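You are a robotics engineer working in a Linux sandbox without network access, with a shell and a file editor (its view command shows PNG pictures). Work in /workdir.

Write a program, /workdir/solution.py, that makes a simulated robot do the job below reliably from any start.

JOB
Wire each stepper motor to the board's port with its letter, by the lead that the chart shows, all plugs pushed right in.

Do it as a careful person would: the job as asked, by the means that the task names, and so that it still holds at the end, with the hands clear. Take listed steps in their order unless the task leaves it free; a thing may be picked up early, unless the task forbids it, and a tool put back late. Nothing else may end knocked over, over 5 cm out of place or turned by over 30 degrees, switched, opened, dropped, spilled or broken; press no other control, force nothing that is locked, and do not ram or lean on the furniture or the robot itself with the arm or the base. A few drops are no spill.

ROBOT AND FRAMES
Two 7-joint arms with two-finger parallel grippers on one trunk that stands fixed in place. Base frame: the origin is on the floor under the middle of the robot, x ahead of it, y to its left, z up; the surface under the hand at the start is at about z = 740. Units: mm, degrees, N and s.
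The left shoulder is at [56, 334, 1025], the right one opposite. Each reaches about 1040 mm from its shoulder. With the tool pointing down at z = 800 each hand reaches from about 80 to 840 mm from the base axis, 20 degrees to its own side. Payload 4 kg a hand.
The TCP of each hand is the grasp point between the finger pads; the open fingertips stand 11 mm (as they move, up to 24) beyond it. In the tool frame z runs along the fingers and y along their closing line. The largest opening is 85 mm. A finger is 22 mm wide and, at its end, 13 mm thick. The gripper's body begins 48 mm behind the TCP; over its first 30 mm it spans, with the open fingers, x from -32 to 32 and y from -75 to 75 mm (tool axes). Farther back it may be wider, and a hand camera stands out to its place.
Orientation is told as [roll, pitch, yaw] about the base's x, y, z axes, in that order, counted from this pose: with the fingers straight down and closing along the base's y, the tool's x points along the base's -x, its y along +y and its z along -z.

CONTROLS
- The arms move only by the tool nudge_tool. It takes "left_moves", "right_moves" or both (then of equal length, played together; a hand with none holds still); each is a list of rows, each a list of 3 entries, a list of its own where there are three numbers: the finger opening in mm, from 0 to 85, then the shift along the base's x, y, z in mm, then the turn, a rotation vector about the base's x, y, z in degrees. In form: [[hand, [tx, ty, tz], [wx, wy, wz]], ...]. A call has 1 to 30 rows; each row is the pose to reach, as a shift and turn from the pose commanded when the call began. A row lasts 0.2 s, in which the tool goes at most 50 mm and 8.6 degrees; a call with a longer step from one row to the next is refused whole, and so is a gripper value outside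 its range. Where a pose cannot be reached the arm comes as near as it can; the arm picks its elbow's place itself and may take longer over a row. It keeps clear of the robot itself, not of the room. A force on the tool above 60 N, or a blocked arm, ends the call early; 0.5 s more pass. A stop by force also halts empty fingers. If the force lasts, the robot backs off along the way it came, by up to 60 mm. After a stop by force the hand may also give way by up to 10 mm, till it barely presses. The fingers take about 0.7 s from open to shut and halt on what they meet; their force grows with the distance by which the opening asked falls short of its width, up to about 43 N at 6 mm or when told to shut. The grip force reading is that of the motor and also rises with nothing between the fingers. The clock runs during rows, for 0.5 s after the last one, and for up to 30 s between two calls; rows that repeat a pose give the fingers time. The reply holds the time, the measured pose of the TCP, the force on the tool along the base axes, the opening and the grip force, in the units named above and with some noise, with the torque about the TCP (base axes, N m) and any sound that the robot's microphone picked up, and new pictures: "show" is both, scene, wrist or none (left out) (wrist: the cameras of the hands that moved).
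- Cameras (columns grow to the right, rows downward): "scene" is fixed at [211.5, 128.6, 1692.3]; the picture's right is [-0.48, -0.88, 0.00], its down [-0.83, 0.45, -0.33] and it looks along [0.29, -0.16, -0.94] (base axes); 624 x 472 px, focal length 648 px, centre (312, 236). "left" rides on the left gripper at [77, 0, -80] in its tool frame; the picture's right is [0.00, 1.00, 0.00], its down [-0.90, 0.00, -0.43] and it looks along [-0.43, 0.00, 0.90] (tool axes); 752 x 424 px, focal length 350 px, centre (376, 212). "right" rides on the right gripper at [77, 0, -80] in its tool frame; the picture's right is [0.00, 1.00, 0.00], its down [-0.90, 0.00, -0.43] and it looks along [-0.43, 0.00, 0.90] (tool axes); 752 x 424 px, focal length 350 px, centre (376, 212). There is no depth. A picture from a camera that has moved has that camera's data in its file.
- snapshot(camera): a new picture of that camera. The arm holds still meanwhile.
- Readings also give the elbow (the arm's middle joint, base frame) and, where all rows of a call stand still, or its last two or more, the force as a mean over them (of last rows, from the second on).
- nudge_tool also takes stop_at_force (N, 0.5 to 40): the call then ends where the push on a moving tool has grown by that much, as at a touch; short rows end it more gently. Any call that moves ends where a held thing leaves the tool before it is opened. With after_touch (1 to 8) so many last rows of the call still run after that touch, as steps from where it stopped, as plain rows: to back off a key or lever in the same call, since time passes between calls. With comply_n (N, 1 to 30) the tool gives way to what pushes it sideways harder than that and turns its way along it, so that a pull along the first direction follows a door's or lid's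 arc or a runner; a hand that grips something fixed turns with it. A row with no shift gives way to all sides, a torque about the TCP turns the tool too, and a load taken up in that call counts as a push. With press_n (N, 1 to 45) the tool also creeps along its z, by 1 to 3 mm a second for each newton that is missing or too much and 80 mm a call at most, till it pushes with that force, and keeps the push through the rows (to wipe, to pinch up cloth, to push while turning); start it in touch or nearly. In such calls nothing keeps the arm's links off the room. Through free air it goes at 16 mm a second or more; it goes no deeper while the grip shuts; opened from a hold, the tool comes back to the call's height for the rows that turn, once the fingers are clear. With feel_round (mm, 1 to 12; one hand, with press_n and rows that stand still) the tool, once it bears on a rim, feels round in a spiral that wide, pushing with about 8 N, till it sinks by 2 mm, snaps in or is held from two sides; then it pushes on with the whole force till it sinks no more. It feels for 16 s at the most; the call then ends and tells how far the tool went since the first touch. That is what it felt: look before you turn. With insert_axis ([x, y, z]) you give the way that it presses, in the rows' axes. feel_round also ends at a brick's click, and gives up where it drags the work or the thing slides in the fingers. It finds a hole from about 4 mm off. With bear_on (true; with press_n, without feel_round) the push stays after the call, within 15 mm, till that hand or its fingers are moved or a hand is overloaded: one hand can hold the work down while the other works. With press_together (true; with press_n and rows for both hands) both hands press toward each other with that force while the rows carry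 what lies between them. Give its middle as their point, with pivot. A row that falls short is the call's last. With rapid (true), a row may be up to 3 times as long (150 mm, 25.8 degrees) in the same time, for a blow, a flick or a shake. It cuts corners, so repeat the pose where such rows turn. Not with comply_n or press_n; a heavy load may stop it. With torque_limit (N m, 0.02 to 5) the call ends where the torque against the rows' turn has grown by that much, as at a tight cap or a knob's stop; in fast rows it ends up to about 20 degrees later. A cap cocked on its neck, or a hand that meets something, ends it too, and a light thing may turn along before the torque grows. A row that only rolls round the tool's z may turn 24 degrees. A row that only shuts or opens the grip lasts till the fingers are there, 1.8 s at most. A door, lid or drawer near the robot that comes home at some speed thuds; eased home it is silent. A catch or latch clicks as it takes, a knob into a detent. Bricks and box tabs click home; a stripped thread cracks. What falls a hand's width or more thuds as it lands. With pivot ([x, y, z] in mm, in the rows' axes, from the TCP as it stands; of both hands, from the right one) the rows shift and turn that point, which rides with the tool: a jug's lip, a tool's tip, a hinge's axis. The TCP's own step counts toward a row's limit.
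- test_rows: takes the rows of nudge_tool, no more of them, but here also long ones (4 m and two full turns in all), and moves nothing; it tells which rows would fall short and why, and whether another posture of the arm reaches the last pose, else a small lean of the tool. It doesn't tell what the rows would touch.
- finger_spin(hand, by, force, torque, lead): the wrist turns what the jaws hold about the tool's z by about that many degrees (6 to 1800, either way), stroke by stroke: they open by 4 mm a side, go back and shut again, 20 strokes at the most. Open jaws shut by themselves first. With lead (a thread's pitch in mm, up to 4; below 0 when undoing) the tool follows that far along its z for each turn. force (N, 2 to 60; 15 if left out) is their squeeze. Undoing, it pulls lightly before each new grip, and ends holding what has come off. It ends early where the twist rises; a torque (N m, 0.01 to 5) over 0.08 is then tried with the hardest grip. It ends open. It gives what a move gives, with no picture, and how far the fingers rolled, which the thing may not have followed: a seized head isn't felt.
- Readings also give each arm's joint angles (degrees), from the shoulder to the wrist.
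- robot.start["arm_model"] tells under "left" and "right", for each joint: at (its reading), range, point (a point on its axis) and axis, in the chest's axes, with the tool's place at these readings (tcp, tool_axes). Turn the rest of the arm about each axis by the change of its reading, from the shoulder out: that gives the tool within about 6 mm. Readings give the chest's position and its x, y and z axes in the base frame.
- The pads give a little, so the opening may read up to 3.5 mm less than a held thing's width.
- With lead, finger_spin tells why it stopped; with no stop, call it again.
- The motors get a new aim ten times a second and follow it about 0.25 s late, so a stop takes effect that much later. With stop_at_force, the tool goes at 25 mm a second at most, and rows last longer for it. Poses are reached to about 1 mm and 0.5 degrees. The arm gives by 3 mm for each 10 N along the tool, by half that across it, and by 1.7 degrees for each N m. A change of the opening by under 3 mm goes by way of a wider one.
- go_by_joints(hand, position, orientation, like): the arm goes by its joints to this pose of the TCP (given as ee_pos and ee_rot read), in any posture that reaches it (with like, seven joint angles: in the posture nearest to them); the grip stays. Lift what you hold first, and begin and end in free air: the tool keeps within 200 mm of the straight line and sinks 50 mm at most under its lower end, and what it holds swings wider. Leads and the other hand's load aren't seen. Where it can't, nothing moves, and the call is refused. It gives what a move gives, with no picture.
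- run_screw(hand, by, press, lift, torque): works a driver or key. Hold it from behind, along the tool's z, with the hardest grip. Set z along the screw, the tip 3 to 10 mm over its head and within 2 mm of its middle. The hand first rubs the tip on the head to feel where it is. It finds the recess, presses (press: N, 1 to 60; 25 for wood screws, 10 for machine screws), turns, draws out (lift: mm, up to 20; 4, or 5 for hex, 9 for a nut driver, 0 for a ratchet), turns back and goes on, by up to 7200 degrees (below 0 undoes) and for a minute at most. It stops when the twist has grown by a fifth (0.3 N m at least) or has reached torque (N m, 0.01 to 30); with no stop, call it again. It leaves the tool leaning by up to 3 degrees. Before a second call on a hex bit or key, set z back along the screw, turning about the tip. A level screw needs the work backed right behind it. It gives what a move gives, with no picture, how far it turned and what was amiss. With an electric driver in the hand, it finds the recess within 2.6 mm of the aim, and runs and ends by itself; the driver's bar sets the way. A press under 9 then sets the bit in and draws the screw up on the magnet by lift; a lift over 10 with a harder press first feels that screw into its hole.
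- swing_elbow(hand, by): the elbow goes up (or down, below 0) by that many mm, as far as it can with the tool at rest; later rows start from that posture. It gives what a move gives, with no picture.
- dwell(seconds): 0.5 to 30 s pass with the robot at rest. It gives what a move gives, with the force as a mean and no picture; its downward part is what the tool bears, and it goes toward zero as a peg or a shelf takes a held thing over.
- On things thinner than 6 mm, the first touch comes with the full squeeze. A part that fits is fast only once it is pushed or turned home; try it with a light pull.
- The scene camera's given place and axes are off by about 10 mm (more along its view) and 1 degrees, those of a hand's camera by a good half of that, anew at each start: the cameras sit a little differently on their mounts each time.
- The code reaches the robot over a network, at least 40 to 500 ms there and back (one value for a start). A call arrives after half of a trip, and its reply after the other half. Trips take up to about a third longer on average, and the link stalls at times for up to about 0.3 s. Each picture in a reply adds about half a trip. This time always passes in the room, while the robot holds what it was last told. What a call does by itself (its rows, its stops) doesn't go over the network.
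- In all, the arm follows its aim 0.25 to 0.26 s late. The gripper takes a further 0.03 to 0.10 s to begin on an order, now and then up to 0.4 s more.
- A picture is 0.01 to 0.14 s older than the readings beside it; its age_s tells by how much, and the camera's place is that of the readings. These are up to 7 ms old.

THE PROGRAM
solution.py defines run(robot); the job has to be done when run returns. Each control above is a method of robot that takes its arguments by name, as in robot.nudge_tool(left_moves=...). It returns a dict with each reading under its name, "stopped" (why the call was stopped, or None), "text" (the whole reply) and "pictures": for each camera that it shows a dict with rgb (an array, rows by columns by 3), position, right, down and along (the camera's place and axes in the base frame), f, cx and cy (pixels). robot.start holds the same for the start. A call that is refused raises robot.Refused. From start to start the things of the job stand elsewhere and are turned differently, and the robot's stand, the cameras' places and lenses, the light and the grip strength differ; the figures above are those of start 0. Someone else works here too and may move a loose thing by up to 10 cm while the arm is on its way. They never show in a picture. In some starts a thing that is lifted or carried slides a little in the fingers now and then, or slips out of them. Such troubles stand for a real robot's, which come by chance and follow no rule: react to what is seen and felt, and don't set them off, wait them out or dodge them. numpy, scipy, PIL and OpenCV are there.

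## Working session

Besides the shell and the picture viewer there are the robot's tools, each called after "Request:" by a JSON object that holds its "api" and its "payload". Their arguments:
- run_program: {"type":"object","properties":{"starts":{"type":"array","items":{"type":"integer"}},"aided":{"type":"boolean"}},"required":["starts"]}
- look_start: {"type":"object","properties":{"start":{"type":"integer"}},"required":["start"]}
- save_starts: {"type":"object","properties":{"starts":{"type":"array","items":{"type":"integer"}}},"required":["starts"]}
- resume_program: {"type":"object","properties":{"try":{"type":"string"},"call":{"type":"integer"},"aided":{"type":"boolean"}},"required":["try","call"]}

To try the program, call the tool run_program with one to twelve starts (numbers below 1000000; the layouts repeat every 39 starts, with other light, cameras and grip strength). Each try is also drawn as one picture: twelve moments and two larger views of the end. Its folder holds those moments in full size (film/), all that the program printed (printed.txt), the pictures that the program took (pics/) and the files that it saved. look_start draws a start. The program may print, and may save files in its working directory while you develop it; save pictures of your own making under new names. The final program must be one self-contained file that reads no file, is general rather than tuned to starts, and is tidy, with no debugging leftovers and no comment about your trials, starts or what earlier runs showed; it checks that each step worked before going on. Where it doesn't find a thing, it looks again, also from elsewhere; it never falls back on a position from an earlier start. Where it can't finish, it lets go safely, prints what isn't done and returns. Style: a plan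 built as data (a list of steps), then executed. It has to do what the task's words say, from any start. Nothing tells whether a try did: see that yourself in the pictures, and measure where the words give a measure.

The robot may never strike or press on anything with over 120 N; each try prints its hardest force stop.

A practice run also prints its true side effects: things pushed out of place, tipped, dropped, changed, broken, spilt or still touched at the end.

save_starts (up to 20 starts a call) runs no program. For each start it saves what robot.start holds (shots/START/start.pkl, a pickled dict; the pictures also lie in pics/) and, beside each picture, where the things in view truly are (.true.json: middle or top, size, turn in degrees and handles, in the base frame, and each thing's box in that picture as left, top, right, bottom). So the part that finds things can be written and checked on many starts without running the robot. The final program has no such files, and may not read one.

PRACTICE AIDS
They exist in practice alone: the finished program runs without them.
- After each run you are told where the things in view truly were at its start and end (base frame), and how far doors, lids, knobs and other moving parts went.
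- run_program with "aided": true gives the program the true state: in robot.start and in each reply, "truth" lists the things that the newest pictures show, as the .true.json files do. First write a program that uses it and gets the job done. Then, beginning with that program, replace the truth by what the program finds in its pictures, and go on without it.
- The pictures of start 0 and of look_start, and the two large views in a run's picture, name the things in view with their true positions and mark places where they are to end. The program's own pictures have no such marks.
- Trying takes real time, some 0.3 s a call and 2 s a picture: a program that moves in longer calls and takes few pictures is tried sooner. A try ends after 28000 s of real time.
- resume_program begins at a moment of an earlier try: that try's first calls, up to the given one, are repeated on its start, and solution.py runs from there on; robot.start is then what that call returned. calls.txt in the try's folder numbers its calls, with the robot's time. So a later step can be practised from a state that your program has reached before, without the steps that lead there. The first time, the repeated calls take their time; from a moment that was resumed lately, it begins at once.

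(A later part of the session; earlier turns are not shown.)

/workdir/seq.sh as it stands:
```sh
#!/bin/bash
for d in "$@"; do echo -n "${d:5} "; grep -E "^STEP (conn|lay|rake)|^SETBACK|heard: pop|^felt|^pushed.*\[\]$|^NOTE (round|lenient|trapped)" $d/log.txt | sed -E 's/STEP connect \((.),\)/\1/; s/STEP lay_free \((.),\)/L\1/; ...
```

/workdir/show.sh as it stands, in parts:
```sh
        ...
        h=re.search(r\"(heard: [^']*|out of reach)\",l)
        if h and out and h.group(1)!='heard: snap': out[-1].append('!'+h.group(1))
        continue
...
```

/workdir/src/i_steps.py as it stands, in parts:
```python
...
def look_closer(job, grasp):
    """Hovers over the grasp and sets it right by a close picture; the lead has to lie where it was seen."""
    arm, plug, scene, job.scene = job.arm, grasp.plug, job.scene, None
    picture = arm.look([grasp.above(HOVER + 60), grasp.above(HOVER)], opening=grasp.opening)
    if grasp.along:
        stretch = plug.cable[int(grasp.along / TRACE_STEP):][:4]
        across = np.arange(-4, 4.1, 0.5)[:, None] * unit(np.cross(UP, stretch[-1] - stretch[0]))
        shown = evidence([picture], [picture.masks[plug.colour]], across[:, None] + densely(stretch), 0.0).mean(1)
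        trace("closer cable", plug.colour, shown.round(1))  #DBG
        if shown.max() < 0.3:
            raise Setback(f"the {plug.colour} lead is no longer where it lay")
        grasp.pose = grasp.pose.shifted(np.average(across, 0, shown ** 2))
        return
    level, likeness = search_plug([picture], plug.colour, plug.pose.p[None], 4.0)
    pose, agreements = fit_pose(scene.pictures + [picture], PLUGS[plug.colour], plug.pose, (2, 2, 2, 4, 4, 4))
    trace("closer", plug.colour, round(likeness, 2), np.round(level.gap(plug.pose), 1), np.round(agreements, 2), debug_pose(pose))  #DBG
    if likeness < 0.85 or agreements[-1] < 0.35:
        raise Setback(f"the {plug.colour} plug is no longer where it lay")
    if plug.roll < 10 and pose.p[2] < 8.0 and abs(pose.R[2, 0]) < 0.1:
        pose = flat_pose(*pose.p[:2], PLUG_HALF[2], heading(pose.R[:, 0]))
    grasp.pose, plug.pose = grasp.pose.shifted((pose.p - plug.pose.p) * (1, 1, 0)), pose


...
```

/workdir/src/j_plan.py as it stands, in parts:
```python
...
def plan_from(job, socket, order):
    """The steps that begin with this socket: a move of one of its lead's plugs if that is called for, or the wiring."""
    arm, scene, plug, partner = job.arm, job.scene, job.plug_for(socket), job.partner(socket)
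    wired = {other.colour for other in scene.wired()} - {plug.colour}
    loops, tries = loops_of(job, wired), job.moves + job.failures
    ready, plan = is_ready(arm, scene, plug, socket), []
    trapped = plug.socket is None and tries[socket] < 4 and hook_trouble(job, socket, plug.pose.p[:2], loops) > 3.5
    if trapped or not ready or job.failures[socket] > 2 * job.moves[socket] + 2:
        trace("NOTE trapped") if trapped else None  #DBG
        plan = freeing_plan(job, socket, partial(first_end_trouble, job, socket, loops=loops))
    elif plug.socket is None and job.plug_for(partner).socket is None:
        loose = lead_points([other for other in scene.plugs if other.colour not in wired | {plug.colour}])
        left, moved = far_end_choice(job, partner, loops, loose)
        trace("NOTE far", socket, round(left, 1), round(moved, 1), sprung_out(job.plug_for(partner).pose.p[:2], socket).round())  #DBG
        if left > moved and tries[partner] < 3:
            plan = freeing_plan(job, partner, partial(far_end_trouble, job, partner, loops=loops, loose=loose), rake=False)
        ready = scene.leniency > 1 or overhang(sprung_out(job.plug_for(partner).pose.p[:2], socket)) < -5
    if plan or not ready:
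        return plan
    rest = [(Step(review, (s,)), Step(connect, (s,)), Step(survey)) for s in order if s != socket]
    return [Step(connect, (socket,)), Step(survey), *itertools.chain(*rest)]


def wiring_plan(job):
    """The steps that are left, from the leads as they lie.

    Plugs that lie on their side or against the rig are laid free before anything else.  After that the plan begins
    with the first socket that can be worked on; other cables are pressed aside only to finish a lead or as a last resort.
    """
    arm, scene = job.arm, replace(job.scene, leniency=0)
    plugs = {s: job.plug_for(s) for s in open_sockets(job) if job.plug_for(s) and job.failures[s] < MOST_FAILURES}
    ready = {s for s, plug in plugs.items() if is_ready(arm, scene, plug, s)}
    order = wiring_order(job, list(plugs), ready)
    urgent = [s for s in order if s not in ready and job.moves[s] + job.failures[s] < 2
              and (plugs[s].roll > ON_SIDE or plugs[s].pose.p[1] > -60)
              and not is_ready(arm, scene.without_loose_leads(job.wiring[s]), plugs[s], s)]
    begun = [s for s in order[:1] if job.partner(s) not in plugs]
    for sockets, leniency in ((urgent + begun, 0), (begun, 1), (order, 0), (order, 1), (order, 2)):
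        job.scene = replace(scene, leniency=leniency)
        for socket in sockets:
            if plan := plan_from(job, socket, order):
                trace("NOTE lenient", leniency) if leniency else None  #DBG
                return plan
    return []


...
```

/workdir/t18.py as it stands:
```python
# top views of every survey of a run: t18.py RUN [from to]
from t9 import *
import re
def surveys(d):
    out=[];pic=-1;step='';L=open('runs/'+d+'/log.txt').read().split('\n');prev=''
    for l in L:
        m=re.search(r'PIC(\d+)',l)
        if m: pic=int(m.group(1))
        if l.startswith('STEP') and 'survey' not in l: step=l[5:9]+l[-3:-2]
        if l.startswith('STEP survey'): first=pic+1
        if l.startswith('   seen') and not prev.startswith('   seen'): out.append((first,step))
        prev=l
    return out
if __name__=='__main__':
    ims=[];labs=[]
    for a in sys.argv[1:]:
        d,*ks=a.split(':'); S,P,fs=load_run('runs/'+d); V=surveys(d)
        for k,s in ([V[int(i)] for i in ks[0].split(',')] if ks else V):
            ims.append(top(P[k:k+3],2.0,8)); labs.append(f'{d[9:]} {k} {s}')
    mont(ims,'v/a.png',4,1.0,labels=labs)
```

Request:
{"api": "run_program", "payload": {"starts": [80,100,84,87,103,104,110,85,81,113,99,94]}}

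```text
start 80: the program ran to its end; ended at 386 s after 163 calls; force stops 0; side effects: none; picture: runs/016_start80/film.png
truly, at the start (base frame, mm): green motor lead middle [573.0, -55.0, 744.0]; green plug middle [448.0, 77.0, 747.0], turned 43.0 degrees; green plug middle [699.0, -187.0, 746.0], turned -135.0 degrees; red motor lead middle [431.0, 31.0, 743.0]; red plug middle [343.0, 190.0, 746.0], turned 33.0 degrees; red plug middle [487.0, -140.0, 746.0], turned -173.0 degrees; yellow motor lead middle [512.0, 3.0, 743.0]; yellow plug middle [400.0, 141.0, 746.0], turned 52.0 degrees; yellow plug middle [600.0, -155.0, 746.0], turned -148.0 degrees; blue motor lead middle [521.0, 94.0, 743.0]; blue plug middle [420.0, 246.0, 746.0], turned 34.0 degrees; blue plug middle [623.0, -58.0, 746.0], turned -146.0 degrees
truly, at the end (base frame, mm): green motor lead middle [610.0, -44.0, 764.0]; green plug middle [589.0, 91.0, 780.0], turned -45.0 degrees; green plug middle [739.0, -60.0, 780.0], turned -45.0 degrees; red motor lead middle [467.0, 80.0, 762.0]; red plug middle [513.0, 166.0, 780.0], turned -45.0 degrees; red plug middle [563.0, 116.0, 780.0], turned -45.0 degrees; yellow motor lead middle [602.0, -57.0, 761.0]; yellow plug middle [640.0, 40.0, 780.0], turned -45.0 degrees; yellow plug middle [690.0, -10.0, 780.0], turned -45.0 degrees; blue motor lead middle [481.0, 85.0, 765.0]; blue plug middle [463.0, 216.0, 780.0], turned -45.0 degrees; blue plug middle [614.0, 65.0, 780.0], turned -45.0 degrees; wiring chart middle [776.0, 247.0, 873.0], turned -42.0 degrees
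truly, parts that move: little finger link turns from 0 (shut) to 95 (open) degrees: 85 at the start, 85 to 85 on the way, 85 at the end; little finger tip turns from 0 (shut) to 95 (open) degrees: 85 at the start, 85 to 85 on the way, 85 at the end
All eight plugs are right in.

start 100: the program ran to its end; ended at 443 s after 194 calls; force stops 0; side effects: none; picture: runs/016_start100/film.png
truly, at the start (base frame, mm): green motor lead middle [487.0, -191.0, 743.0]; green plug middle [351.0, -70.0, 746.0], turned 48.0 degrees; green plug middle [623.0, -313.0, 746.0], turned -132.0 degrees; red motor lead middle [551.0, -137.0, 744.0]; red plug middle [396.0, -45.0, 746.0], turned 53.0 degrees; red plug middle [714.0, -218.0, 746.0], turned -120.0 degrees; yellow motor lead middle [544.0, -93.0, 744.0]; yellow plug middle [449.0, 62.0, 746.0], turned 33.0 degrees; yellow plug middle [633.0, -253.0, 746.0], turned -150.0 degrees; blue motor lead middle [516.0, -47.0, 743.0]; blue plug middle [393.0, 86.0, 746.0], turned 40.0 degrees; blue plug middle [624.0, -190.0, 747.0], turned -152.0 degrees; wiring chart middle [774.0, 108.0, 873.0], turned -44.0 degrees; printed robot hand middle [818.0, -343.0, 818.0], turned -45.0 degrees
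truly, at the end (base frame, mm): green motor lead middle [572.0, -151.0, 768.0]; green plug middle [553.0, -16.0, 779.0], turned -44.0 degrees; green plug middle [704.0, -166.0, 780.0], turned -45.0 degrees; red motor lead middle [458.0, -40.0, 764.0]; red plug middle [478.0, 60.0, 780.0], turned -45.0 degrees; red plug middle [528.0, 10.0, 780.0], turned -45.0 degrees; yellow motor lead middle [567.0, -163.0, 762.0]; yellow plug middle [604.0, -66.0, 780.0], turned -45.0 degrees; yellow plug middle [655.0, -117.0, 780.0], turned -45.0 degrees; blue motor lead middle [445.0, -20.0, 763.0]; blue plug middle [428.0, 110.0, 780.0], turned -45.0 degrees; blue plug middle [579.0, -41.0, 780.0], turned -45.0 degrees; wiring chart middle [774.0, 108.0, 873.0], turned -44.0 degrees
connect (port X) failed: the fingers shut to 0.0 mm
All eight plugs are right in.

start 84: the program ran to its end; ended at 733 s after 338 calls; force stops 0; side effects: none; picture: runs/016_start84/film.png
truly, at the start (base frame, mm): green motor lead middle [401.0, -76.0, 743.0]; green plug middle [282.0, 63.0, 746.0], turned 40.0 degrees; green plug middle [518.0, -215.0, 746.0], turned -140.0 degrees; red motor lead middle [478.0, 62.0, 743.0]; red plug middle [333.0, 173.0, 746.0], turned 53.0 degrees; red plug middle [624.0, -48.0, 746.0], turned -127.0 degrees; yellow motor lead middle [676.0, -71.0, 743.0]; yellow plug middle [542.0, 51.0, 746.0], turned 40.0 degrees; yellow plug middle [831.0, -165.0, 746.0], turned -114.0 degrees; blue motor lead middle [554.0, -54.0, 743.0]; blue plug middle [395.0, 37.0, 746.0], turned 61.0 degrees; blue plug middle [713.0, -143.0, 746.0], turned -120.0 degrees; wiring chart middle [755.0, 209.0, 873.0], turned -44.0 degrees; printed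 robot hand middle [818.0, -272.0, 818.0], turned -45.0 degrees
truly, at the end (base frame, mm): green motor lead middle [577.0, -79.0, 759.0]; green plug middle [553.0, 55.0, 780.0], turned -45.0 degrees; green plug middle [704.0, -95.0, 780.0], turned -45.0 degrees; red motor lead middle [452.0, 32.0, 757.0]; red plug middle [478.0, 131.0, 780.0], turned -45.0 degrees; red plug middle [528.0, 80.0, 780.0], turned -42.0 degrees; yellow motor lead middle [551.0, -44.0, 761.0]; yellow plug middle [604.0, 5.0, 780.0], turned -45.0 degrees; yellow plug middle [655.0, -46.0, 780.0], turned -45.0 degrees; blue motor lead middle [448.0, 47.0, 760.0]; blue plug middle [428.0, 181.0, 780.0], turned -45.0 degrees; blue plug middle [579.0, 30.0, 779.0], turned -45.0 degrees; wiring chart middle [755.0, 209.0, 873.0], turned -44.0 degrees
truly, parts that move: little finger link turns from 0 (shut) to 95 (open) degrees: 85 at the start, 85 to 85 on the way, 85 at the end; little finger tip turns from 0 (shut) to 95 (open) degrees: 85 at the start, 85 to 85 on the way, 85 at the end
lay_free (port Z) failed: the fingers shut to 0.6 mm
connect (port E) failed: the fingers met something on the way down
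connect (port E) failed: the fingers met something on the way down
connect (port E) failed: the fingers met something on the way down
connect (port E) failed: the fingers met something on the way down
connect (port E) failed: the fingers shut to 2.9 mm
All eight plugs are right in.

start 87: the program ran to its end; ended at 370 s after 162 calls; force stops 0; side effects: none; picture: runs/016_start87/film.png
truly, at the start (base frame, mm): green motor lead middle [587.0, 32.0, 743.0]; green plug middle [427.0, 117.0, 751.0], turned 66.0 degrees; green plug middle [734.0, -76.0, 746.0], turned -132.0 degrees; red motor lead middle [480.0, 133.0, 744.0]; red plug middle [389.0, 290.0, 746.0], turned 27.0 degrees; red plug middle [579.0, -20.0, 746.0], turned -148.0 degrees; yellow motor lead middle [516.0, 24.0, 743.0]; yellow plug middle [401.0, 165.0, 746.0], turned 33.0 degrees; yellow plug middle [646.0, -104.0, 746.0], turned -131.0 degrees; blue motor lead middle [578.0, 108.0, 743.0]; blue plug middle [446.0, 232.0, 746.0], turned 43.0 degrees; blue plug middle [718.0, -9.0, 746.0], turned -130.0 degrees; wiring chart middle [781.0, 296.0, 873.0], turned -44.0 degrees
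truly, at the end (base frame, mm): green motor lead middle [605.0, 36.0, 761.0]; green plug middle [589.0, 162.0, 780.0], turned -45.0 degrees; green plug middle [739.0, 11.0, 780.0], turned -45.0 degrees; red motor lead middle [494.0, 140.0, 763.0]; red plug middle [512.0, 237.0, 781.0], turned -46.0 degrees; red plug middle [563.0, 187.0, 780.0], turned -45.0 degrees; yellow motor lead middle [602.0, 14.0, 762.0]; yellow plug middle [639.0, 111.0, 780.0], turned -45.0 degrees; yellow plug middle [690.0, 60.0, 780.0], turned -45.0 degrees; blue motor lead middle [481.0, 159.0, 758.0]; blue plug middle [463.0, 287.0, 780.0], turned -45.0 degrees; blue plug middle [614.0, 136.0, 780.0], turned -45.0 degrees; wiring chart middle [781.0, 296.0, 873.0], turned -44.0 degrees
truly, parts that move: little finger link turns from 0 (shut) to 95 (open) degrees: 85 at the start, 85 to 85 on the way, 85 at the end; little finger tip turns from 0 (shut) to 95 (open) degrees: 85 at the start, 85 to 85 on the way, 85 at the end
All eight plugs are right in.

start 103: the program ran to its end; ended at 558 s after 232 calls; force stops 0; side effects: none; picture: runs/016_start103/film.png
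truly, at the start (base frame, mm): green motor lead middle [528.0, -142.0, 743.0]; green plug middle [416.0, 1.0, 746.0], turned 43.0 degrees; green plug middle [635.0, -289.0, 746.0], turned -144.0 degrees; red motor lead middle [415.0, -10.0, 746.0]; red plug middle [268.0, 92.0, 746.0], turned 49.0 degrees; red plug middle [587.0, -58.0, 749.0], turned -92.0 degrees; yellow motor lead middle [479.0, -56.0, 744.0]; yellow plug middle [371.0, 90.0, 746.0], turned 37.0 degrees; yellow plug middle [582.0, -206.0, 746.0], turned -145.0 degrees; blue motor lead middle [550.0, -38.0, 743.0]; blue plug middle [450.0, 115.0, 746.0], turned 33.0 degrees; blue plug middle [650.0, -191.0, 746.0], turned -147.0 degrees; wiring chart middle [710.0, 238.0, 873.0], turned -45.0 degrees
truly, at the end (base frame, mm): green motor lead middle [568.0, -71.0, 762.0]; green plug middle [553.0, 56.0, 780.0], turned -45.0 degrees; green plug middle [704.0, -95.0, 780.0], turned -45.0 degrees; red motor lead middle [432.0, 43.0, 760.0]; red plug middle [477.0, 131.0, 780.0], turned -45.0 degrees; red plug middle [528.0, 81.0, 779.0], turned -45.0 degrees; yellow motor lead middle [554.0, -39.0, 772.0]; yellow plug middle [604.0, 4.0, 780.0], turned -45.0 degrees; yellow plug middle [655.0, -46.0, 780.0], turned -45.0 degrees; blue motor lead middle [467.0, 47.0, 761.0]; blue plug middle [428.0, 181.0, 780.0], turned -45.0 degrees; blue plug middle [579.0, 30.0, 780.0], turned -45.0 degrees; wiring chart middle [710.0, 238.0, 873.0], turned -45.0 degrees
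lay_free (port Y) failed: the fingers shut to 0.0 mm
All eight plugs are right in.

start 104: the program ran to its end; ended at 464 s after 191 calls; force stops 0; side effects: none; picture: runs/016_start104/film.png
truly, at the start (base frame, mm): green motor lead middle [551.0, -106.0, 743.0]; green plug middle [410.0, 10.0, 746.0], turned 50.0 degrees; green plug middle [692.0, -222.0, 747.0], turned -131.0 degrees; red motor lead middle [417.0, -46.0, 743.0]; red plug middle [265.0, 54.0, 746.0], turned 57.0 degrees; red plug middle [568.0, -149.0, 746.0], turned -127.0 degrees; yellow motor lead middle [514.0, -53.0, 743.0]; yellow plug middle [383.0, 73.0, 746.0], turned 45.0 degrees; yellow plug middle [647.0, -178.0, 749.0], turned -134.0 degrees; blue motor lead middle [507.0, 49.0, 743.0]; blue plug middle [380.0, 180.0, 746.0], turned 45.0 degrees; blue plug middle [636.0, -80.0, 746.0], turned -135.0 degrees; printed robot hand middle [818.0, -272.0, 818.0], turned -45.0 degrees; wiring chart middle [784.0, 149.0, 873.0], turned -46.0 degrees
truly, at the end (base frame, mm): green motor lead middle [574.0, -79.0, 765.0]; green plug middle [553.0, 55.0, 780.0], turned -45.0 degrees; green plug middle [704.0, -95.0, 780.0], turned -45.0 degrees; red motor lead middle [431.0, 45.0, 762.0]; red plug middle [478.0, 131.0, 780.0], turned -45.0 degrees; red plug middle [528.0, 81.0, 780.0], turned -45.0 degrees; yellow motor lead middle [564.0, -91.0, 762.0]; yellow plug middle [604.0, 4.0, 780.0], turned -45.0 degrees; yellow plug middle [655.0, -46.0, 780.0], turned -44.0 degrees; blue motor lead middle [445.0, 51.0, 761.0]; blue plug middle [428.0, 181.0, 780.0], turned -45.0 degrees; blue plug middle [579.0, 30.0, 780.0], turned -45.0 degrees;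 wiring chart middle [784.0, 149.0, 873.0], turned -46.0 degrees
truly, parts that move: little finger link turns from 0 (shut) to 95 (open) degrees: 85 at the start, 85 to 85 on the way, 85 at the end; little finger tip turns from 0 (shut) to 95 (open) degrees: 85 at the start, 85 to 85 on the way, 85 at the end
All eight plugs are right in.

start 110: the program ran to its end; ended at 693 s after 281 calls; force stops 0; side effects: none; picture: runs/016_start110/film.png
truly, at the start (base frame, mm): green motor lead middle [516.0, -106.0, 743.0]; green plug middle [361.0, -13.0, 746.0], turned 53.0 degrees; green plug middle [685.0, -152.0, 746.0], turned -91.0 degrees; red motor lead middle [550.0, -127.0, 745.0]; red plug middle [444.0, 13.0, 746.0], turned 24.0 degrees; red plug middle [697.0, -231.0, 746.0], turned -119.0 degrees; yellow motor lead middle [633.0, -33.0, 743.0]; yellow plug middle [491.0, 82.0, 746.0], turned 51.0 degrees; yellow plug middle [775.0, -148.0, 746.0], turned -129.0 degrees; blue motor lead middle [476.0, 65.0, 743.0]; blue plug middle [338.0, 184.0, 746.0], turned 49.0 degrees; blue plug middle [615.0, -54.0, 746.0], turned -131.0 degrees; wiring chart middle [715.0, 222.0, 873.0], turned -47.0 degrees
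truly, at the end (base frame, mm): green motor lead middle [563.0, -56.0, 768.0]; green plug middle [553.0, 55.0, 780.0], turned -45.0 degrees; green plug middle [704.0, -95.0, 780.0], turned -46.0 degrees; red motor lead middle [500.0, -7.0, 766.0]; red plug middle [455.0, 72.0, 753.0], turned 19.0 degrees; red plug middle [528.0, 80.0, 780.0], turned -43.0 degrees; yellow motor lead middle [566.0, -41.0, 763.0]; yellow plug middle [604.0, 4.0, 779.0], turned -44.0 degrees; yellow plug middle [655.0, -46.0, 780.0], turned -45.0 degrees; blue motor lead middle [446.0, 51.0, 758.0]; blue plug middle [428.0, 181.0, 780.0], turned -45.0 degrees; blue plug middle [579.0, 30.0, 780.0], turned -46.0 degrees; wiring chart middle [715.0, 222.0, 873.0], turned -47.0 degrees
truly, parts that move: little finger link turns from 0 (shut) to 95 (open) degrees: 85 at the start, 85 to 85 on the way, 85 at the end; little finger tip turns from 0 (shut) to 95 (open) degrees: 85 at the start, 85 to 85 on the way, 85 at the end
connect (port E) failed: the arm stopped on its way (None)
connect (motor X) failed: the red plug is no longer where it lay
connect (motor X) failed: the red plug is no longer where it lay
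connect (motor X) failed: the red plug is no longer where it lay
connect (motor X) failed: the red plug is no longer where it lay
connect (motor X) failed: the red plug is no longer where it lay
connect (motor X) failed: the red plug is no longer where it lay
connect (motor X) failed: the red plug is no longer where it lay
connect (motor X) failed: the red plug is no longer where it lay
Not done: the red plug in motor X

start 85: the program ran to its end; ended at 494 s after 210 calls; force stops 0; side effects: none; picture: runs/016_start85/film.png
truly, at the start (base frame, mm): green motor lead middle [565.0, -76.0, 743.0]; green plug middle [413.0, 24.0, 746.0], turned 57.0 degrees; green plug middle [717.0, -177.0, 746.0], turned -124.0 degrees; red motor lead middle [427.0, -90.0, 743.0]; red plug middle [283.0, 22.0, 746.0], turned 52.0 degrees; red plug middle [571.0, -202.0, 746.0], turned -128.0 degrees; yellow motor lead middle [495.0, 69.0, 743.0]; yellow plug middle [366.0, 199.0, 746.0], turned 45.0 degrees; yellow plug middle [623.0, -61.0, 746.0], turned -135.0 degrees; blue motor lead middle [534.0, -3.0, 743.0]; blue plug middle [416.0, 136.0, 746.0], turned 44.0 degrees; blue plug middle [631.0, -157.0, 747.0], turned -155.0 degrees; wiring chart middle [773.0, 166.0, 873.0], turned -49.0 degrees; printed robot hand middle [818.0, -272.0, 818.0], turned -45.0 degrees
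truly, at the end (base frame, mm): green motor lead middle [567.0, -74.0, 778.0]; green plug middle [553.0, 56.0, 780.0], turned 135.0 degrees; green plug middle [704.0, -95.0, 780.0], turned 135.0 degrees; red motor lead middle [432.0, 44.0, 761.0]; red plug middle [478.0, 131.0, 780.0], turned -45.0 degrees; red plug middle [528.0, 81.0, 780.0], turned -45.0 degrees; yellow motor lead middle [568.0, -93.0, 761.0]; yellow plug middle [604.0, 5.0, 780.0], turned -45.0 degrees; yellow plug middle [655.0, -46.0, 780.0], turned -45.0 degrees; blue motor lead middle [445.0, 51.0, 763.0]; blue plug middle [428.0, 181.0, 780.0], turned -45.0 degrees; blue plug middle [579.0, 30.0, 780.0], turned -45.0 degrees; wiring chart middle [773.0, 166.0, 873.0], turned -49.0 degrees
truly, parts that move: little finger link turns from 0 (shut) to 95 (open) degrees: 85 at the start, 85 to 85 on the way, 85 at the end; little finger tip turns from 0 (shut) to 95 (open) degrees: 85 at the start, 85 to 85 on the way, 85 at the end
survey failed: the arm fell short of its aim
All eight plugs are right in.

start 81: the program ran to its end; ended at 382 s after 157 calls; force stops 0; side effects: none; picture: runs/016_start81/film.png
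truly, at the start (base frame, mm): green motor lead middle [435.0, -45.0, 743.0]; green plug middle [303.0, 81.0, 746.0], turned 46.0 degrees; green plug middle [566.0, -172.0, 746.0], turned -134.0 degrees; red motor lead middle [432.0, 44.0, 744.0]; red plug middle [280.0, 143.0, 746.0], turned 53.0 degrees; red plug middle [600.0, -24.0, 747.0], turned -102.0 degrees; yellow motor lead middle [540.0, -37.0, 743.0]; yellow plug middle [444.0, 118.0, 746.0], turned 32.0 degrees; yellow plug middle [635.0, -193.0, 746.0], turned -148.0 degrees; blue motor lead middle [518.0, 24.0, 743.0]; blue plug middle [440.0, 189.0, 746.0], turned 26.0 degrees; blue plug middle [584.0, -146.0, 747.0], turned -164.0 degrees; wiring chart middle [753.0, 259.0, 873.0], turned -46.0 degrees
truly, at the end (base frame, mm): green motor lead middle [575.0, -8.0, 762.0]; green plug middle [553.0, 126.0, 780.0], turned -45.0 degrees; green plug middle [704.0, -25.0, 780.0], turned -45.0 degrees; red motor lead middle [431.0, 115.0, 760.0]; red plug middle [477.0, 202.0, 780.0], turned -45.0 degrees; red plug middle [528.0, 151.0, 779.0], turned -45.0 degrees; yellow motor lead middle [567.0, -22.0, 762.0]; yellow plug middle [604.0, 75.0, 780.0], turned -45.0 degrees; yellow plug middle [655.0, 25.0, 780.0], turned -45.0 degrees; blue motor lead middle [445.0, 121.0, 764.0]; blue plug middle [428.0, 252.0, 780.0], turned -45.0 degrees; blue plug middle [579.0, 101.0, 780.0], turned -45.0 degrees; wiring chart middle [753.0, 259.0, 873.0], turned -46.0 degrees
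truly, parts that move: little finger tip turns from 0 (shut) to 95 (open) degrees: 85 at the start, 85 to 85 on the way, 85 at the end
All eight plugs are right in.

start 113: the program ran to its end; ended at 396 s after 173 calls; force stops 0; side effects: none; picture: runs/016_start113/film.png
truly, at the start (base frame, mm): green motor lead middle [432.0, -181.0, 743.0]; green plug middle [306.0, -49.0, 746.0], turned 44.0 degrees; green plug middle [557.0, -313.0, 746.0], turned -136.0 degrees; red motor lead middle [578.0, -143.0, 744.0]; red plug middle [509.0, 24.0, 747.0], turned 17.0 degrees; red plug middle [670.0, -300.0, 746.0], turned -147.0 degrees; yellow motor lead middle [464.0, -19.0, 743.0]; yellow plug middle [358.0, 128.0, 746.0], turned 41.0 degrees; yellow plug middle [568.0, -169.0, 746.0], turned -142.0 degrees; blue motor lead middle [517.0, -68.0, 744.0]; blue plug middle [348.0, -21.0, 747.0], turned 93.0 degrees; blue plug middle [655.0, -180.0, 746.0], turned -139.0 degrees; wiring chart middle [716.0, 158.0, 873.0], turned -45.0 degrees; printed robot hand middle [818.0, -343.0, 818.0], turned -45.0 degrees
truly, at the end (base frame, mm): green motor lead middle [574.0, -150.0, 768.0]; green plug middle [553.0, -15.0, 780.0], turned -45.0 degrees; green plug middle [704.0, -166.0, 780.0], turned -45.0 degrees; red motor lead middle [433.0, -28.0, 761.0]; red plug middle [478.0, 60.0, 780.0], turned -45.0 degrees; red plug middle [528.0, 10.0, 780.0], turned -45.0 degrees; yellow motor lead middle [567.0, -163.0, 761.0]; yellow plug middle [604.0, -66.0, 780.0], turned -45.0 degrees; yellow plug middle [655.0, -116.0, 780.0], turned -45.0 degrees; blue motor lead middle [445.0, -20.0, 763.0]; blue plug middle [428.0, 110.0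, 780.0], turned -45.0 degrees; blue plug middle [579.0, -41.0, 780.0], turned -45.0 degrees; wiring chart middle [716.0, 158.0, 873.0], turned -45.0 degrees
truly, parts that move: little finger link turns from 0 (shut) to 95 (open) degrees: 85 at the start, 85 to 85 on the way, 85 at the end; little finger tip turns from 0 (shut) to 95 (open) degrees: 85 at the start, 85 to 85 on the way, 85 at the end
All eight plugs are right in.

start 99: the program ran to its end; ended at 376 s after 146 calls; force stops 0; side effects: none; picture: runs/016_start99/film.png
truly, at the start (base frame, mm): green motor lead middle [507.0, -15.0, 744.0]; green plug middle [345.0, 60.0, 747.0], turned 75.0 degrees; green plug middle [653.0, -123.0, 746.0], turned -130.0 degrees; red motor lead middle [427.0, 58.0, 743.0]; red plug middle [324.0, 209.0, 746.0], turned 39.0 degrees; red plug middle [534.0, -90.0, 746.0], turned -140.0 degrees; yellow motor lead middle [636.0, 85.0, 743.0]; yellow plug middle [511.0, 218.0, 746.0], turned 43.0 degrees; yellow plug middle [761.0, -48.0, 746.0], turned -137.0 degrees; blue motor lead middle [559.0, 112.0, 743.0]; blue plug middle [434.0, 245.0, 746.0], turned 43.0 degrees; blue plug middle [685.0, -20.0, 746.0], turned -137.0 degrees; wiring chart middle [789.0, 288.0, 873.0], turned -47.0 degrees; printed robot hand middle [854.0, -166.0, 818.0], turned -45.0 degrees
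truly, at the end (base frame, mm): green motor lead middle [609.0, 27.0, 765.0]; green plug middle [589.0, 161.0, 780.0], turned -45.0 degrees; green plug middle [739.0, 11.0, 780.0], turned -45.0 degrees; red motor lead middle [467.0, 150.0, 761.0]; red plug middle [513.0, 237.0, 780.0], turned -45.0 degrees; red plug middle [563.0, 187.0, 780.0], turned -45.0 degrees; yellow motor lead middle [591.0, 60.0, 762.0]; yellow plug middle [639.0, 111.0, 780.0], turned -45.0 degrees; yellow plug middle [690.0, 60.0, 780.0], turned -45.0 degrees; blue motor lead middle [482.0, 157.0, 758.0]; blue plug middle [463.0, 287.0, 780.0], turned -45.0 degrees; blue plug middle [614.0, 136.0, 780.0], turned -45.0 degrees; wiring chart middle [789.0, 288.0, 873.0], turned -47.0 degrees
All eight plugs are right in.

start 94: the program ran to its end; ended at 425 s after 155 calls; force stops 0; side effects: none; picture: runs/016_start94/film.png
truly, at the start (base frame, mm): green motor lead middle [277.0, -199.0, 743.0]; green plug middle [278.0, -16.0, 746.0], turned 0.0 degrees; green plug middle [275.0, -381.0, 746.0], turned 180.0 degrees; red motor lead middle [326.0, -372.0, 743.0]; red plug middle [311.0, -190.0, 746.0], turned 5.0 degrees; red plug middle [343.0, -553.0, 746.0], turned -175.0 degrees; yellow motor lead middle [466.0, -263.0, 743.0]; yellow plug middle [464.0, -81.0, 746.0], turned 0.0 degrees; yellow plug middle [467.0, -446.0, 746.0], turned -180.0 degrees; blue motor lead middle [400.0, -354.0, 743.0]; blue plug middle [357.0, -176.0, 746.0], turned 14.0 degrees; blue plug middle [443.0, -531.0, 746.0], turned -166.0 degrees; printed robot hand middle [436.0, -671.0, 818.0], turned -90.0 degrees; little finger link middle [380.0, -833.0, 795.0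], turned to 85.0 degrees (shut 0.0, open 95.0); printed little finger middle [397.0, -833.0, 780.0], turned -90.0 degrees; little finger tip middle [361.0, -834.0, 782.0], turned to 85.0 degrees (shut 0.0, open 95.0)
truly, at the end (base frame, mm): green motor lead middle [399.0, -362.0, 768.0]; green plug middle [481.0, -252.0, 780.0], turned -90.0 degrees; green plug middle [481.0, -465.0, 780.0], turned -90.0 degrees; red motor lead middle [387.0, -174.0, 761.0]; red plug middle [481.0, -145.0, 780.0], turned -90.0 degrees; red plug middle [481.0, -216.0, 780.0], turned -90.0 degrees; yellow motor lead middle [385.0, -364.0, 761.0]; yellow plug middle [481.0, -324.0, 780.0], turned -90.0 degrees; yellow plug middle [481.0, -395.0, 780.0], turned -90.0 degrees; blue motor lead middle [401.0, -178.0, 761.0]; blue plug middle [481.0, -75.0, 780.0], turned -90.0 degrees; blue plug middle [481.0, -288.0, 780.0], turned -90.0 degrees; wiring chart middle [722.0, -239.0, 873.0], turned -92.0 degrees
truly, parts that move: little finger link turns from 0 (shut) to 95 (open) degrees: 85 at the start, 85 to 85 on the way, 85 at the end; little finger tip turns from 0 (shut) to 95 (open) degrees: 85 at the start, 85 to 85 on the way, 85 at the end
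All eight plugs are right in.
```

```bash
cd /workdir
./seq.sh runs/016_*; python3 t18.py 016_start110:0,2,4,6,8,9,10,11 016_start85:0,3,6,-1
```

```text
016_start100 1 m 2 ! R5 L2 2 L5 0 4 6 5 m 3 7 All eight plugs are right in.
016_start103 1 2 R0 6 5 o 4 o L0 R0 L0 L3 ! 3 7 0 All eight plugs are right in.
016_start104 7 3 0 4 6 L5 5 L2 1 2 o All eight plugs are right in.
016_start110 1 L2 2 T R5 T R5 0 4 L5 R6 6 T ~1 5 o POP ! ~1 1 ! ~1 1 ! ~1 1 ! ~1 5 3 7 1 ! ~2 L1 1 ! 1 ! 1 ! 1 ! Not done: the red plug in motor X
016_start113 R1 1 2 0 4 L5 6 5 o 7 3 All eight plugs are right in.
016_start80 7 3 6 5 0 L4 4 L2 1 2 All eight plugs are right in.
016_start81 1 2 R0 3 7 4 0 L5 6 5 All eight plugs are right in.
016_start84 L6 0 m R5 L4 ! 1 m L2 2 L4 4 7 m 3 6 T R5 T ~1 5 o ! 1 m T ~1 5 o ! 1 m ~1 5 o ! ~1 5 o ! ~1 5 o POP ! 1 m ~1 5 o POP ~1 1 All eight plugs are right in.
016_start85 0 4 L3 L7 ! L7 L5 6 5 7 3 1 2 o All eight plugs are right in.
016_start87 3 7 R4 1 2 o 0 4 L5 6 5 All eight plugs are right in.
016_start94 R6 R5 6 5 4 o 0 7 3 1 2 o All eight plugs are right in.
016_start99 R5 0 4 6 5 o 3 7 1 2 All eight plugs are right in.
```

View /workdir/v/a.png

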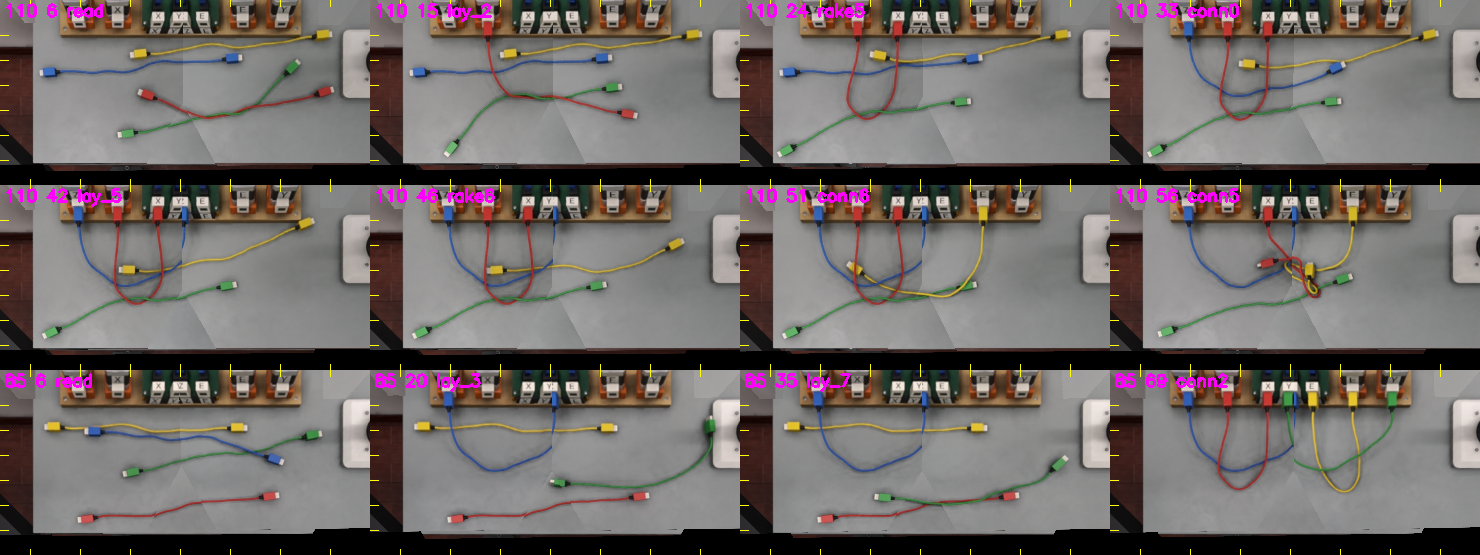

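```bash
cd /workdir; cat > sl.sh <<'E'
#!/bin/bash
# sl.sh RUN [from] [count]: steps with their notes
grep -vE "^STEP (survey|review)|^   (seen|letters|truth)|^calib|^lined|^down|^seated" runs/$1/log.txt | sed -E 's/np.float64//g; s/np.int64//g; s/np.True_/T/g' | python3 -c "
import sys,re
out=[];pic='';pre=[]
for l in sys.stdin:
    l=l.strip(); m=re.search(r'PIC(\d+)',l)
    if m: pic=m.group(1)
    if re.match(r't\d',l):
        h=re.search(r\"(heard: [^']*|out of reach)\",l)
        if h and out and h.group(1)!='heard: snap': out[-1].append('!'+h.group(1))
        continue
    l=re.sub(r'(\d\d)\.\d\b',r'\1',l.replace(', ',',').replace('heard: ',''))
    if l.startswith('order'): pre=[re.sub(r'[(),]','',l.split('{')[0][5:])]
    elif l.startswith(('NOTE far','NOTE trap','NOTE len')): pre.append(l[5:]) if l[5:] not in pre else 0
    elif l.startswith('STEP'): out.append([l[5:9]+l[-3]+' @'+pic+' <'+' '.join(pre)+'>']); pre=[]
    elif out and not l.startswith(('closer cable','in hand')) and not (l.startswith('pushed') and 'snap' in l):
        out[-1].append(re.sub(r' \(\[.*','',l) if l.startswith('closer') else l)
for o in out[4:][${2:-0}:][:${3:-99}]: print(' | '.join(x for x in o if not x.startswith('closer') or any('SETB' in y for y in o))[:330])
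"
E
chmod +x sl.sh; ./sl.sh 016_start85 0 7; grep -c snap runs/016_start85/log.txt; grep "^pushed" runs/016_start85/log.txt; grep -B4 "SETBACK" runs/016_start85/log.txt | cut -c1-330; echo; ./sl.sh 016_start110 0 14
```

```text
conn0 @8 < 16 04736512  far 0 0.2 2.5 [  75. -120.]> | grasp blue [-168,-55,28] y179 l-0.0 r-9.0 24 0.0 3.96
conn4 @13 < 11 4736512 > | grasp blue [74,-124,26] y16 l8.0 r-0.0 24 0.0 0.17
lay_3 @18 < 16 736512 > | move [290,-125,25] y17 l-0.0 r0.0 ((8.63),False) | grasp green [170,-85,24] y17 l-0.0 r0.0 18 76 1.86
lay_3 @22 < 15 653712 > | move [-53,-175,28] y174 l10 r0.0 ((1.38),True) | grasp green [26,-155,27] y174 l10 r0.0 24 0.0 0.0
lay_7 @26 < 14 657312 > | move [258,-100,37] y63 l5.0 r-60 ((2.38),True) | grasp green [272,-70,28] y54 l10 r0.0 24 0.0 0.0 | closer green 1.76 [ 3.7 90] [0.   1.   0.98 0.92] | SETBACK the arm fell short of its aim
lay_7 @33 < 14 653712 > | move [281,-139,37] y36 l5.0 r60 ((2.26),True) | grasp green [289,-127,28] y45 l10 r0.0 24 0.0 0.0
lay_5 @37 < 14 657312  far 6 2.7 2.5 [-137.  -75.]> | move [-245,-202,27] y178 l10 r0.0 ((2.55),True) | grasp yellow [-245,-42,26] y178 l10 r0.0 24 0.0 0.0
24
pushed ([-195.0, -10.9, 39.6], [-0.2, 1.1, 90.1]) ['heard: snap']
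pushed ([18.5, -9.7, 38.8], [-0.3, 0.7, 90.2]) ['heard: snap']
pushed ([125.7, -11.4, 39.5], [-0.2, 0.5, 90.4]) ['heard: snap']
pushed ([54.3, -10.3, 39.0], [0.1, 0.7, 90.5]) ['heard: snap']
pushed ([194.9, -10.9, 39.5], [-0.0, 0.3, 89.8]) ['heard: snap']
pushed ([-18.2, -11.3, 39.1], [-0.4, 0.7, 89.8]) ['heard: snap']
pushed ([-124.9, -9.9, 39.0], [0.1, 0.9, 90.1]) ['heard: snap']
pushed ([-53.7, -11.5, 39.1], [0.1, 0.4, 90.2]) ['heard: snap']
STEP survey ()
      t204.3 [132.8, -132.8, 257.8] y89.5 l-3.3 r0.1 F [-0.2, -0.2, 0.6] o 85.1 q [0, 46, -50, 61, -146, -90, 2] PIC28  
      t206.5 [1.5, -189.8, 233.3] y90.4 l7.8 r-0.3 F [-0.5, -0.2, -0.5] o 85.1 q [-6, 29, -56, 97, -152, -60, -12] PIC29  
      t208.7 [-127.4, -130.7, 253.4] y89.9 l-2.9 r-0.1 F [-0.4, 0.3, 0.7] o 85.1 q [23, 40, -50, 73, -151, -83, -26] PIC30  
SETBACK the arm fell short of its aim

conn1 @8 < 19 12046573  far 1 1.0 2.5 [ 146. -126.]> | grasp red [-60,-121,26] y158 l8.0 r0.0 24 0.0 0.17
lay_2 @13 < 13 2046537 > | move [152,-158,26] y2.7 l-0.0 r0.0 ((3.72),True) | grasp red [172,-118,25] y2.7 l-0.0 r0.0 24 0.0 2.93
conn2 @17 < 12 2046537 > | grasp red [147,-156,26] y-10 l8.0 r0.0 24 0.0 0.17
rake5 @22 < 16 046537  trapped> | grasp yellow [-1.1,-26,25] y90 l40 r-0.0 0 60 6.02
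rake5 @26 < 16 046537  trapped> | grasp yellow [-9.6,-33,26] y90 l12 r0.0 0 52 1.2
conn0 @30 < 16 046537  far 0 0.7 2.5 [ 66. -73.]> | grasp blue [-254,-73,26] y-177 l8.0 r0.0 24 0.0 0.17
conn4 @35 < 10 46537 > | grasp blue [87,-66,29] y25 l-0.0 r0.0 24 0.0 1.08
lay_5 @40 < 15 6537  far 6 11 2.5 [-124.  -41.]> | move [-102,-98,28] y-6.7 l10 r0.0 ((11.18),True) | grasp yellow [-82,-58,27] y-6.7 l10 r0.0 24 0.0 1.5
rake6 @44 < 18 6537 > | grasp yellow [174,-21,26] y90 l12 r0.0 0 60 1.77
conn6 @48 < 18 6537  far 6 5.1 2.5 [-141.  -93.]> | grasp yellow [242,-52,26] y26 l8.0 r0.0 24 0.0 0.17
conn5 @53 < 17 537  trapped lenient 1> | NOTE round [[-128,-168,62],[-103,-204,62]] | grasp yellow [-120,-101,27] y146 l16 r0.0 20 0.0 16.53 | closer yellow 1.54 [2.3 5.6] [0.63 0.83 0.75 0.85] | !heard: pop | SETBACK the arm stopped on its way (None)
conn1 @58 < 9.2 1537  lenient 1> | grasp red [-41,-86,32] y-166 l8.0 r0.0 20 0.0 7.2 | closer red 1.16 [ 8.8 35] [0.64 0.67 0.71 0.3 ] | SETBACK the red plug is no longer where it lay
conn1 @62 < 10 1537  lenient 1> | grasp red [-41,-86,31] y-165 l8.0 r0.0 20 0.0 7.3 | closer red 1.16 [ 6.7 30] [0.63 0.62 0.61 0.27] | SETBACK the red plug is no longer where it lay
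conn1 @66 < 11 1537  lenient 1> | grasp red [-41,-87,32] y-168 l8.0 r0.0 24 0.0 7.3 | closer red 1.12 [ 6.7 31] [0.76 0.68 0.68 0.34] | SETBACK the red plug is no longer where it lay
```

```bash
cd /workdir; python3 t18.py 016_start84:0,1,3,4,7,9,12,13,14,15,16,-1 016_start103:0,5,7,9
```

```text
(no output)
```

View /workdir/v/a.png

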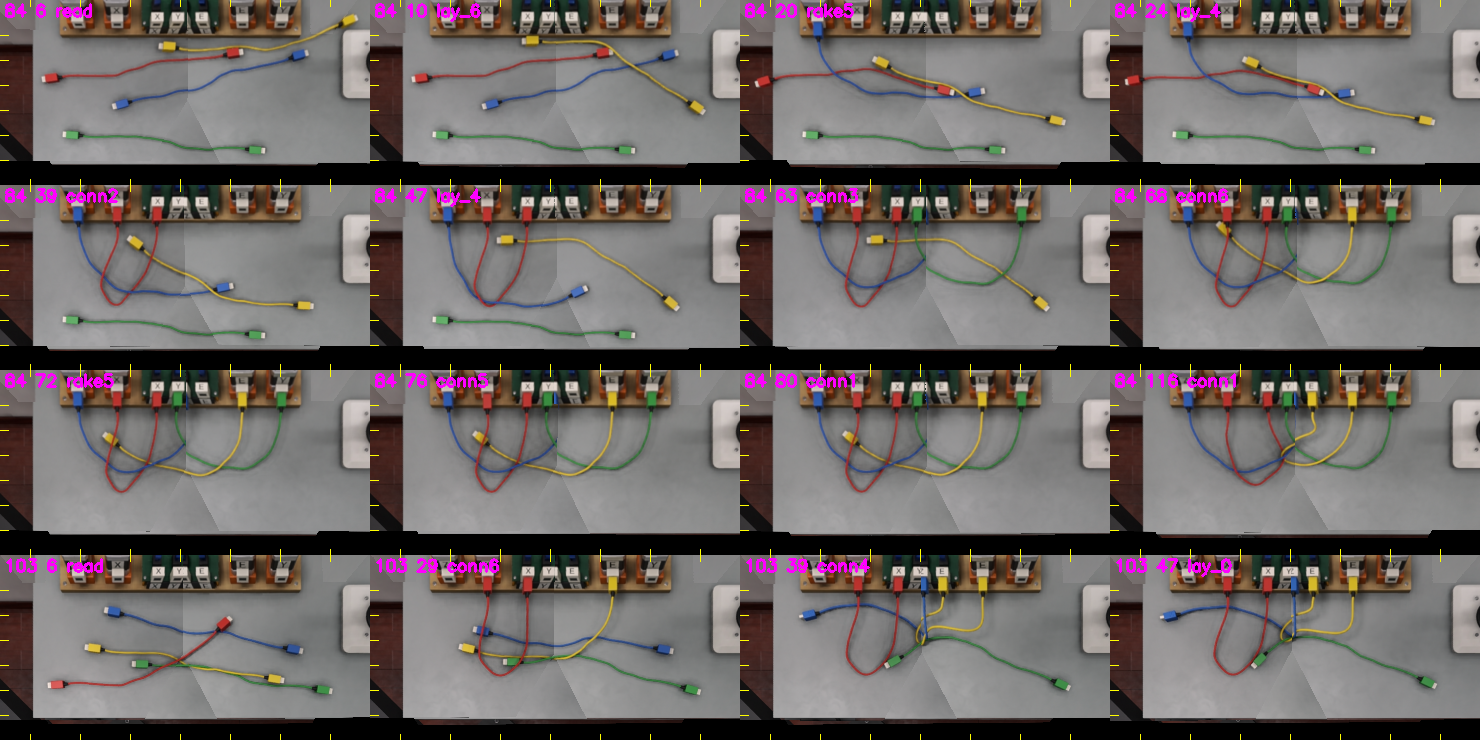

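```bash
cd /workdir; for r in 100 84; do grep -E "^(STEP conn|lined|pushed|pressed|in hand|seated)" runs/016_start$r/log.txt | python3 -c "
import sys,re
B=sys.stdin.read().split('STEP')
for b in B:
    if re.search(r'pushed.*\[\]',b): print(re.sub(r'\s+',' ',re.sub(r'\) \[[01]\.\d*\] \[.*?\]','',b).replace(', ',',').replace('heard: ',''))[:620])
"; done; grep -B7 -m1 "SETBACK" runs/016_start85/log.txt | cut -c1-250;  grep -B7 -m1 "SETBACK" runs/016_start100/log.txt | cut -c1-200
```

```text
 connect (1,) in hand ([-0.6,0.0,-0.3],[-0.2,-1.6,0.0] lined up ([-126.3,-23.1,39.5],[-0.1,-0.1,89.9]) pushed ([-127.1,-19.9,39.8],[-0.1,0.9,90.2]) [] in hand ([0.0,0.0,0.0],[-0.4,-0.1,0.0] lined up ([-123.8,-22.4,39.5],[0.1,0.1,89.7]) pushed ([-124.7,-12.2,40.2],[0.1,0.7,90.0]) ['snap'] seated ([-124.7,-12.0,40.0],[-0.1,0.6,89.8]) ['snap'] 
 connect (5,) in hand ([-0.1,-0.0,-0.0],[-1.5,-0.7,0.0] lined up ([55.4,-24.0,38.8],[0.0,-0.1,89.9]) pushed ([55.6,-19.9,39.3],[0.1,2.2,89.9]) [] in hand ([0.2,-0.0,0.0],[-0.7,-1.1,-0.0] lined up ([53.3,-22.7,39.6],[-0.2,0.2,90.4]) pushed ([53.6,-15.9,40.3],[0.0,0.7,90.5]) [] pressed ([53.8,-11.5,40.2],[0.1,2.0,90.3]) ['snap'] seated ([53.9,-11.4,39.9],[0.0,1.3,90.3]) ['snap'] 
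 connect (0,) in hand ([-0.6,0.0,-0.3],[-0.6,-1.1,0.0] lined up ([-196.5,-22.7,40.1],[-0.1,-0.3,90.4]) pushed ([-196.3,-19.7,40.3],[0.1,0.4,90.6]) [] in hand ([-0.3,0.0,-0.1],[-0.6,-0.1,0.0] lined up ([-195.8,-23.0,40.4],[-0.1,-0.4,90.1]) pushed ([-194.9,-11.8,40.1],[-0.2,0.6,90.3]) ['snap'] seated ([-194.9,-11.7,40.3],[-0.2,1.0,90.3]) ['snap'] 
 connect (1,) in hand ([-3.1,0.0,-1.3],[-0.2,2.4,0.0] lined up ([-125.6,-22.9,39.5],[0.2,0.0,90.0]) pushed ([-125.0,-21.5,40.2],[-0.0,0.5,90.2]) [] in hand ([-0.2,0.0,0.0],[0.2,0.0,0.0] lined up ([-125.2,-22.7,40.0],[0.3,0.0,89.6]) pushed ([-125.0,-13.5,40.7],[0.3,0.8,89.7]) ['snap'] seated ([-125.1,-13.3,40.7],[0.1,0.8,89.8]) ['snap'] 
 connect (7,) in hand ([-0.1,0.0,0.0],[-0.5,-0.8,0.0] lined up ([195.9,-22.3,40.8],[-0.2,0.2,90.0]) pushed ([196.6,-19.5,40.2],[-0.4,0.7,90.1]) [] in hand ([-0.3,0.0,-0.1],[-0.4,-1.6,0.0] lined up ([194.6,-24.2,39.8],[0.1,0.3,90.0]) pushed ([195.5,-12.1,39.7],[0.4,0.9,90.3]) ['snap'] seated ([195.5,-12.0,39.8],[0.2,1.3,90.3]) ['snap'] 
 connect (1,) lined up ([-124.5,-13.0,38.1],[0.0,-11.2,91.1]) pushed ([-124.5,-12.0,38.5],[0.1,-10.6,91.0]) [] seated ([-124.6,-12.0,38.6],[0.1,-10.3,90.9]) [] 
 connect (1,) lined up ([-124.4,-12.9,38.2],[0.2,-10.2,91.4]) pushed ([-124.8,-11.9,38.5],[0.4,-9.1,91.4]) [] seated ([-124.7,-11.9,38.5],[-0.0,-9.1,91.5]) [] 
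 connect (1,) in hand ([1.2,-0.0,0.8],[0.0,2.4,0.0] lined up ([-123.0,-23.4,39.6],[-0.1,-0.3,90.1]) pushed ([-122.9,-18.1,36.4],[-0.5,0.7,90.0]) [] in hand ([-0.8,0.0,-0.8],[0.1,0.3,0.0] lined up ([-125.1,-22.5,40.0],[-0.1,-0.2,89.5]) pushed ([-124.9,-9.9,38.6],[-0.2,0.7,89.6]) ['snap'] seated ([-125.0,-9.8,38.7],[0.0,1.0,89.7]) ['snap'] 
      t197.9 [259.1, -101.0, 38.8] y63.5 l4.9 r-60.3 F [0.1, 0.2, -0.1] o 24.1 q [33, 76, -7, 54, -115, -85, -48]   
      t199.2 [218.6, -82.5, 62.9] y63.5 l4.9 r-60.2 F [1.6, -0.9, -0.5] o 24.1 q [36, 75, -8, 50, -117, -90, -46]   
      t201.7 [218.5, -83.6, 100.8] y54.8 l10.4 r0.0 F [-0.3, 0.6, 1.1] o 24.1 q [-2, 53, -37, 73, -141, -55, -31]   
STEP survey ()
      t204.3 [132.8, -132.8, 257.8] y89.5 l-3.3 r0.1 F [-0.2, -0.2, 0.6] o 85.1 q [0, 46, -50, 61, -146, -90, 2] PIC28  
      t206.5 [1.5, -189.8, 233.3] y90.4 l7.8 r-0.3 F [-0.5, -0.2, -0.5] o 85.1 q [-6, 29, -56, 97, -152, -60, -12] PIC29  
      t208.7 [-127.4, -130.7, 253.4] y89.9 l-2.9 r-0.1 F [-0.4, 0.3, 0.7] o 85.1 q [23, 40, -50, 73, -151, -83, -26] PIC30  
SETBACK the arm fell short of its aim
      t92.5 [169.5, -53.3, 73.5] y22.0 l0.3 r-9.0 F [-0.1, 0.3, -0.8] o 20.1 q [8, 61, -26, 55, -150, -76, -55] PIC15  
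closer red 1.76 [1.  7.4] [1.   0.99 0.99 0.98] ([178.5, -65.2, 7.3], [1.5, -0.3, 21.9])
      t93.9 [172.9, -59.2, 55.7] y22.5 l-0.1 r-9.2 F [-0.2, -0.4, 0.0] o 20.1 q [7, 62, -26, 56, -150, -74, -55]   
      t95.6 [175.0, -65.4, 30.0] y22.5 l-0.0 r-8.8 F [-1.0, 0.6, -0.7] o 20.1 q [6, 63, -26, 59, -149, -70, -56]   
      t96.8 [173.8, -61.5, 32.7] y22.0 l0.3 r-9.1 F [0.6, -0.1, 0.6] o 20.1 q [7, 63, -25, 58, -149, -71, -56]   
down [0.  1.3 0.9]
      t98.5 [173.5, -59.8, 36.6] y22.0 l0.4 r-8.8 F [-0.6, 0.4, 4.4] o 0.0 q [7, 63, -25, 58, -149, -71, -56]   
SETBACK the fingers shut to 0.0 mm
```

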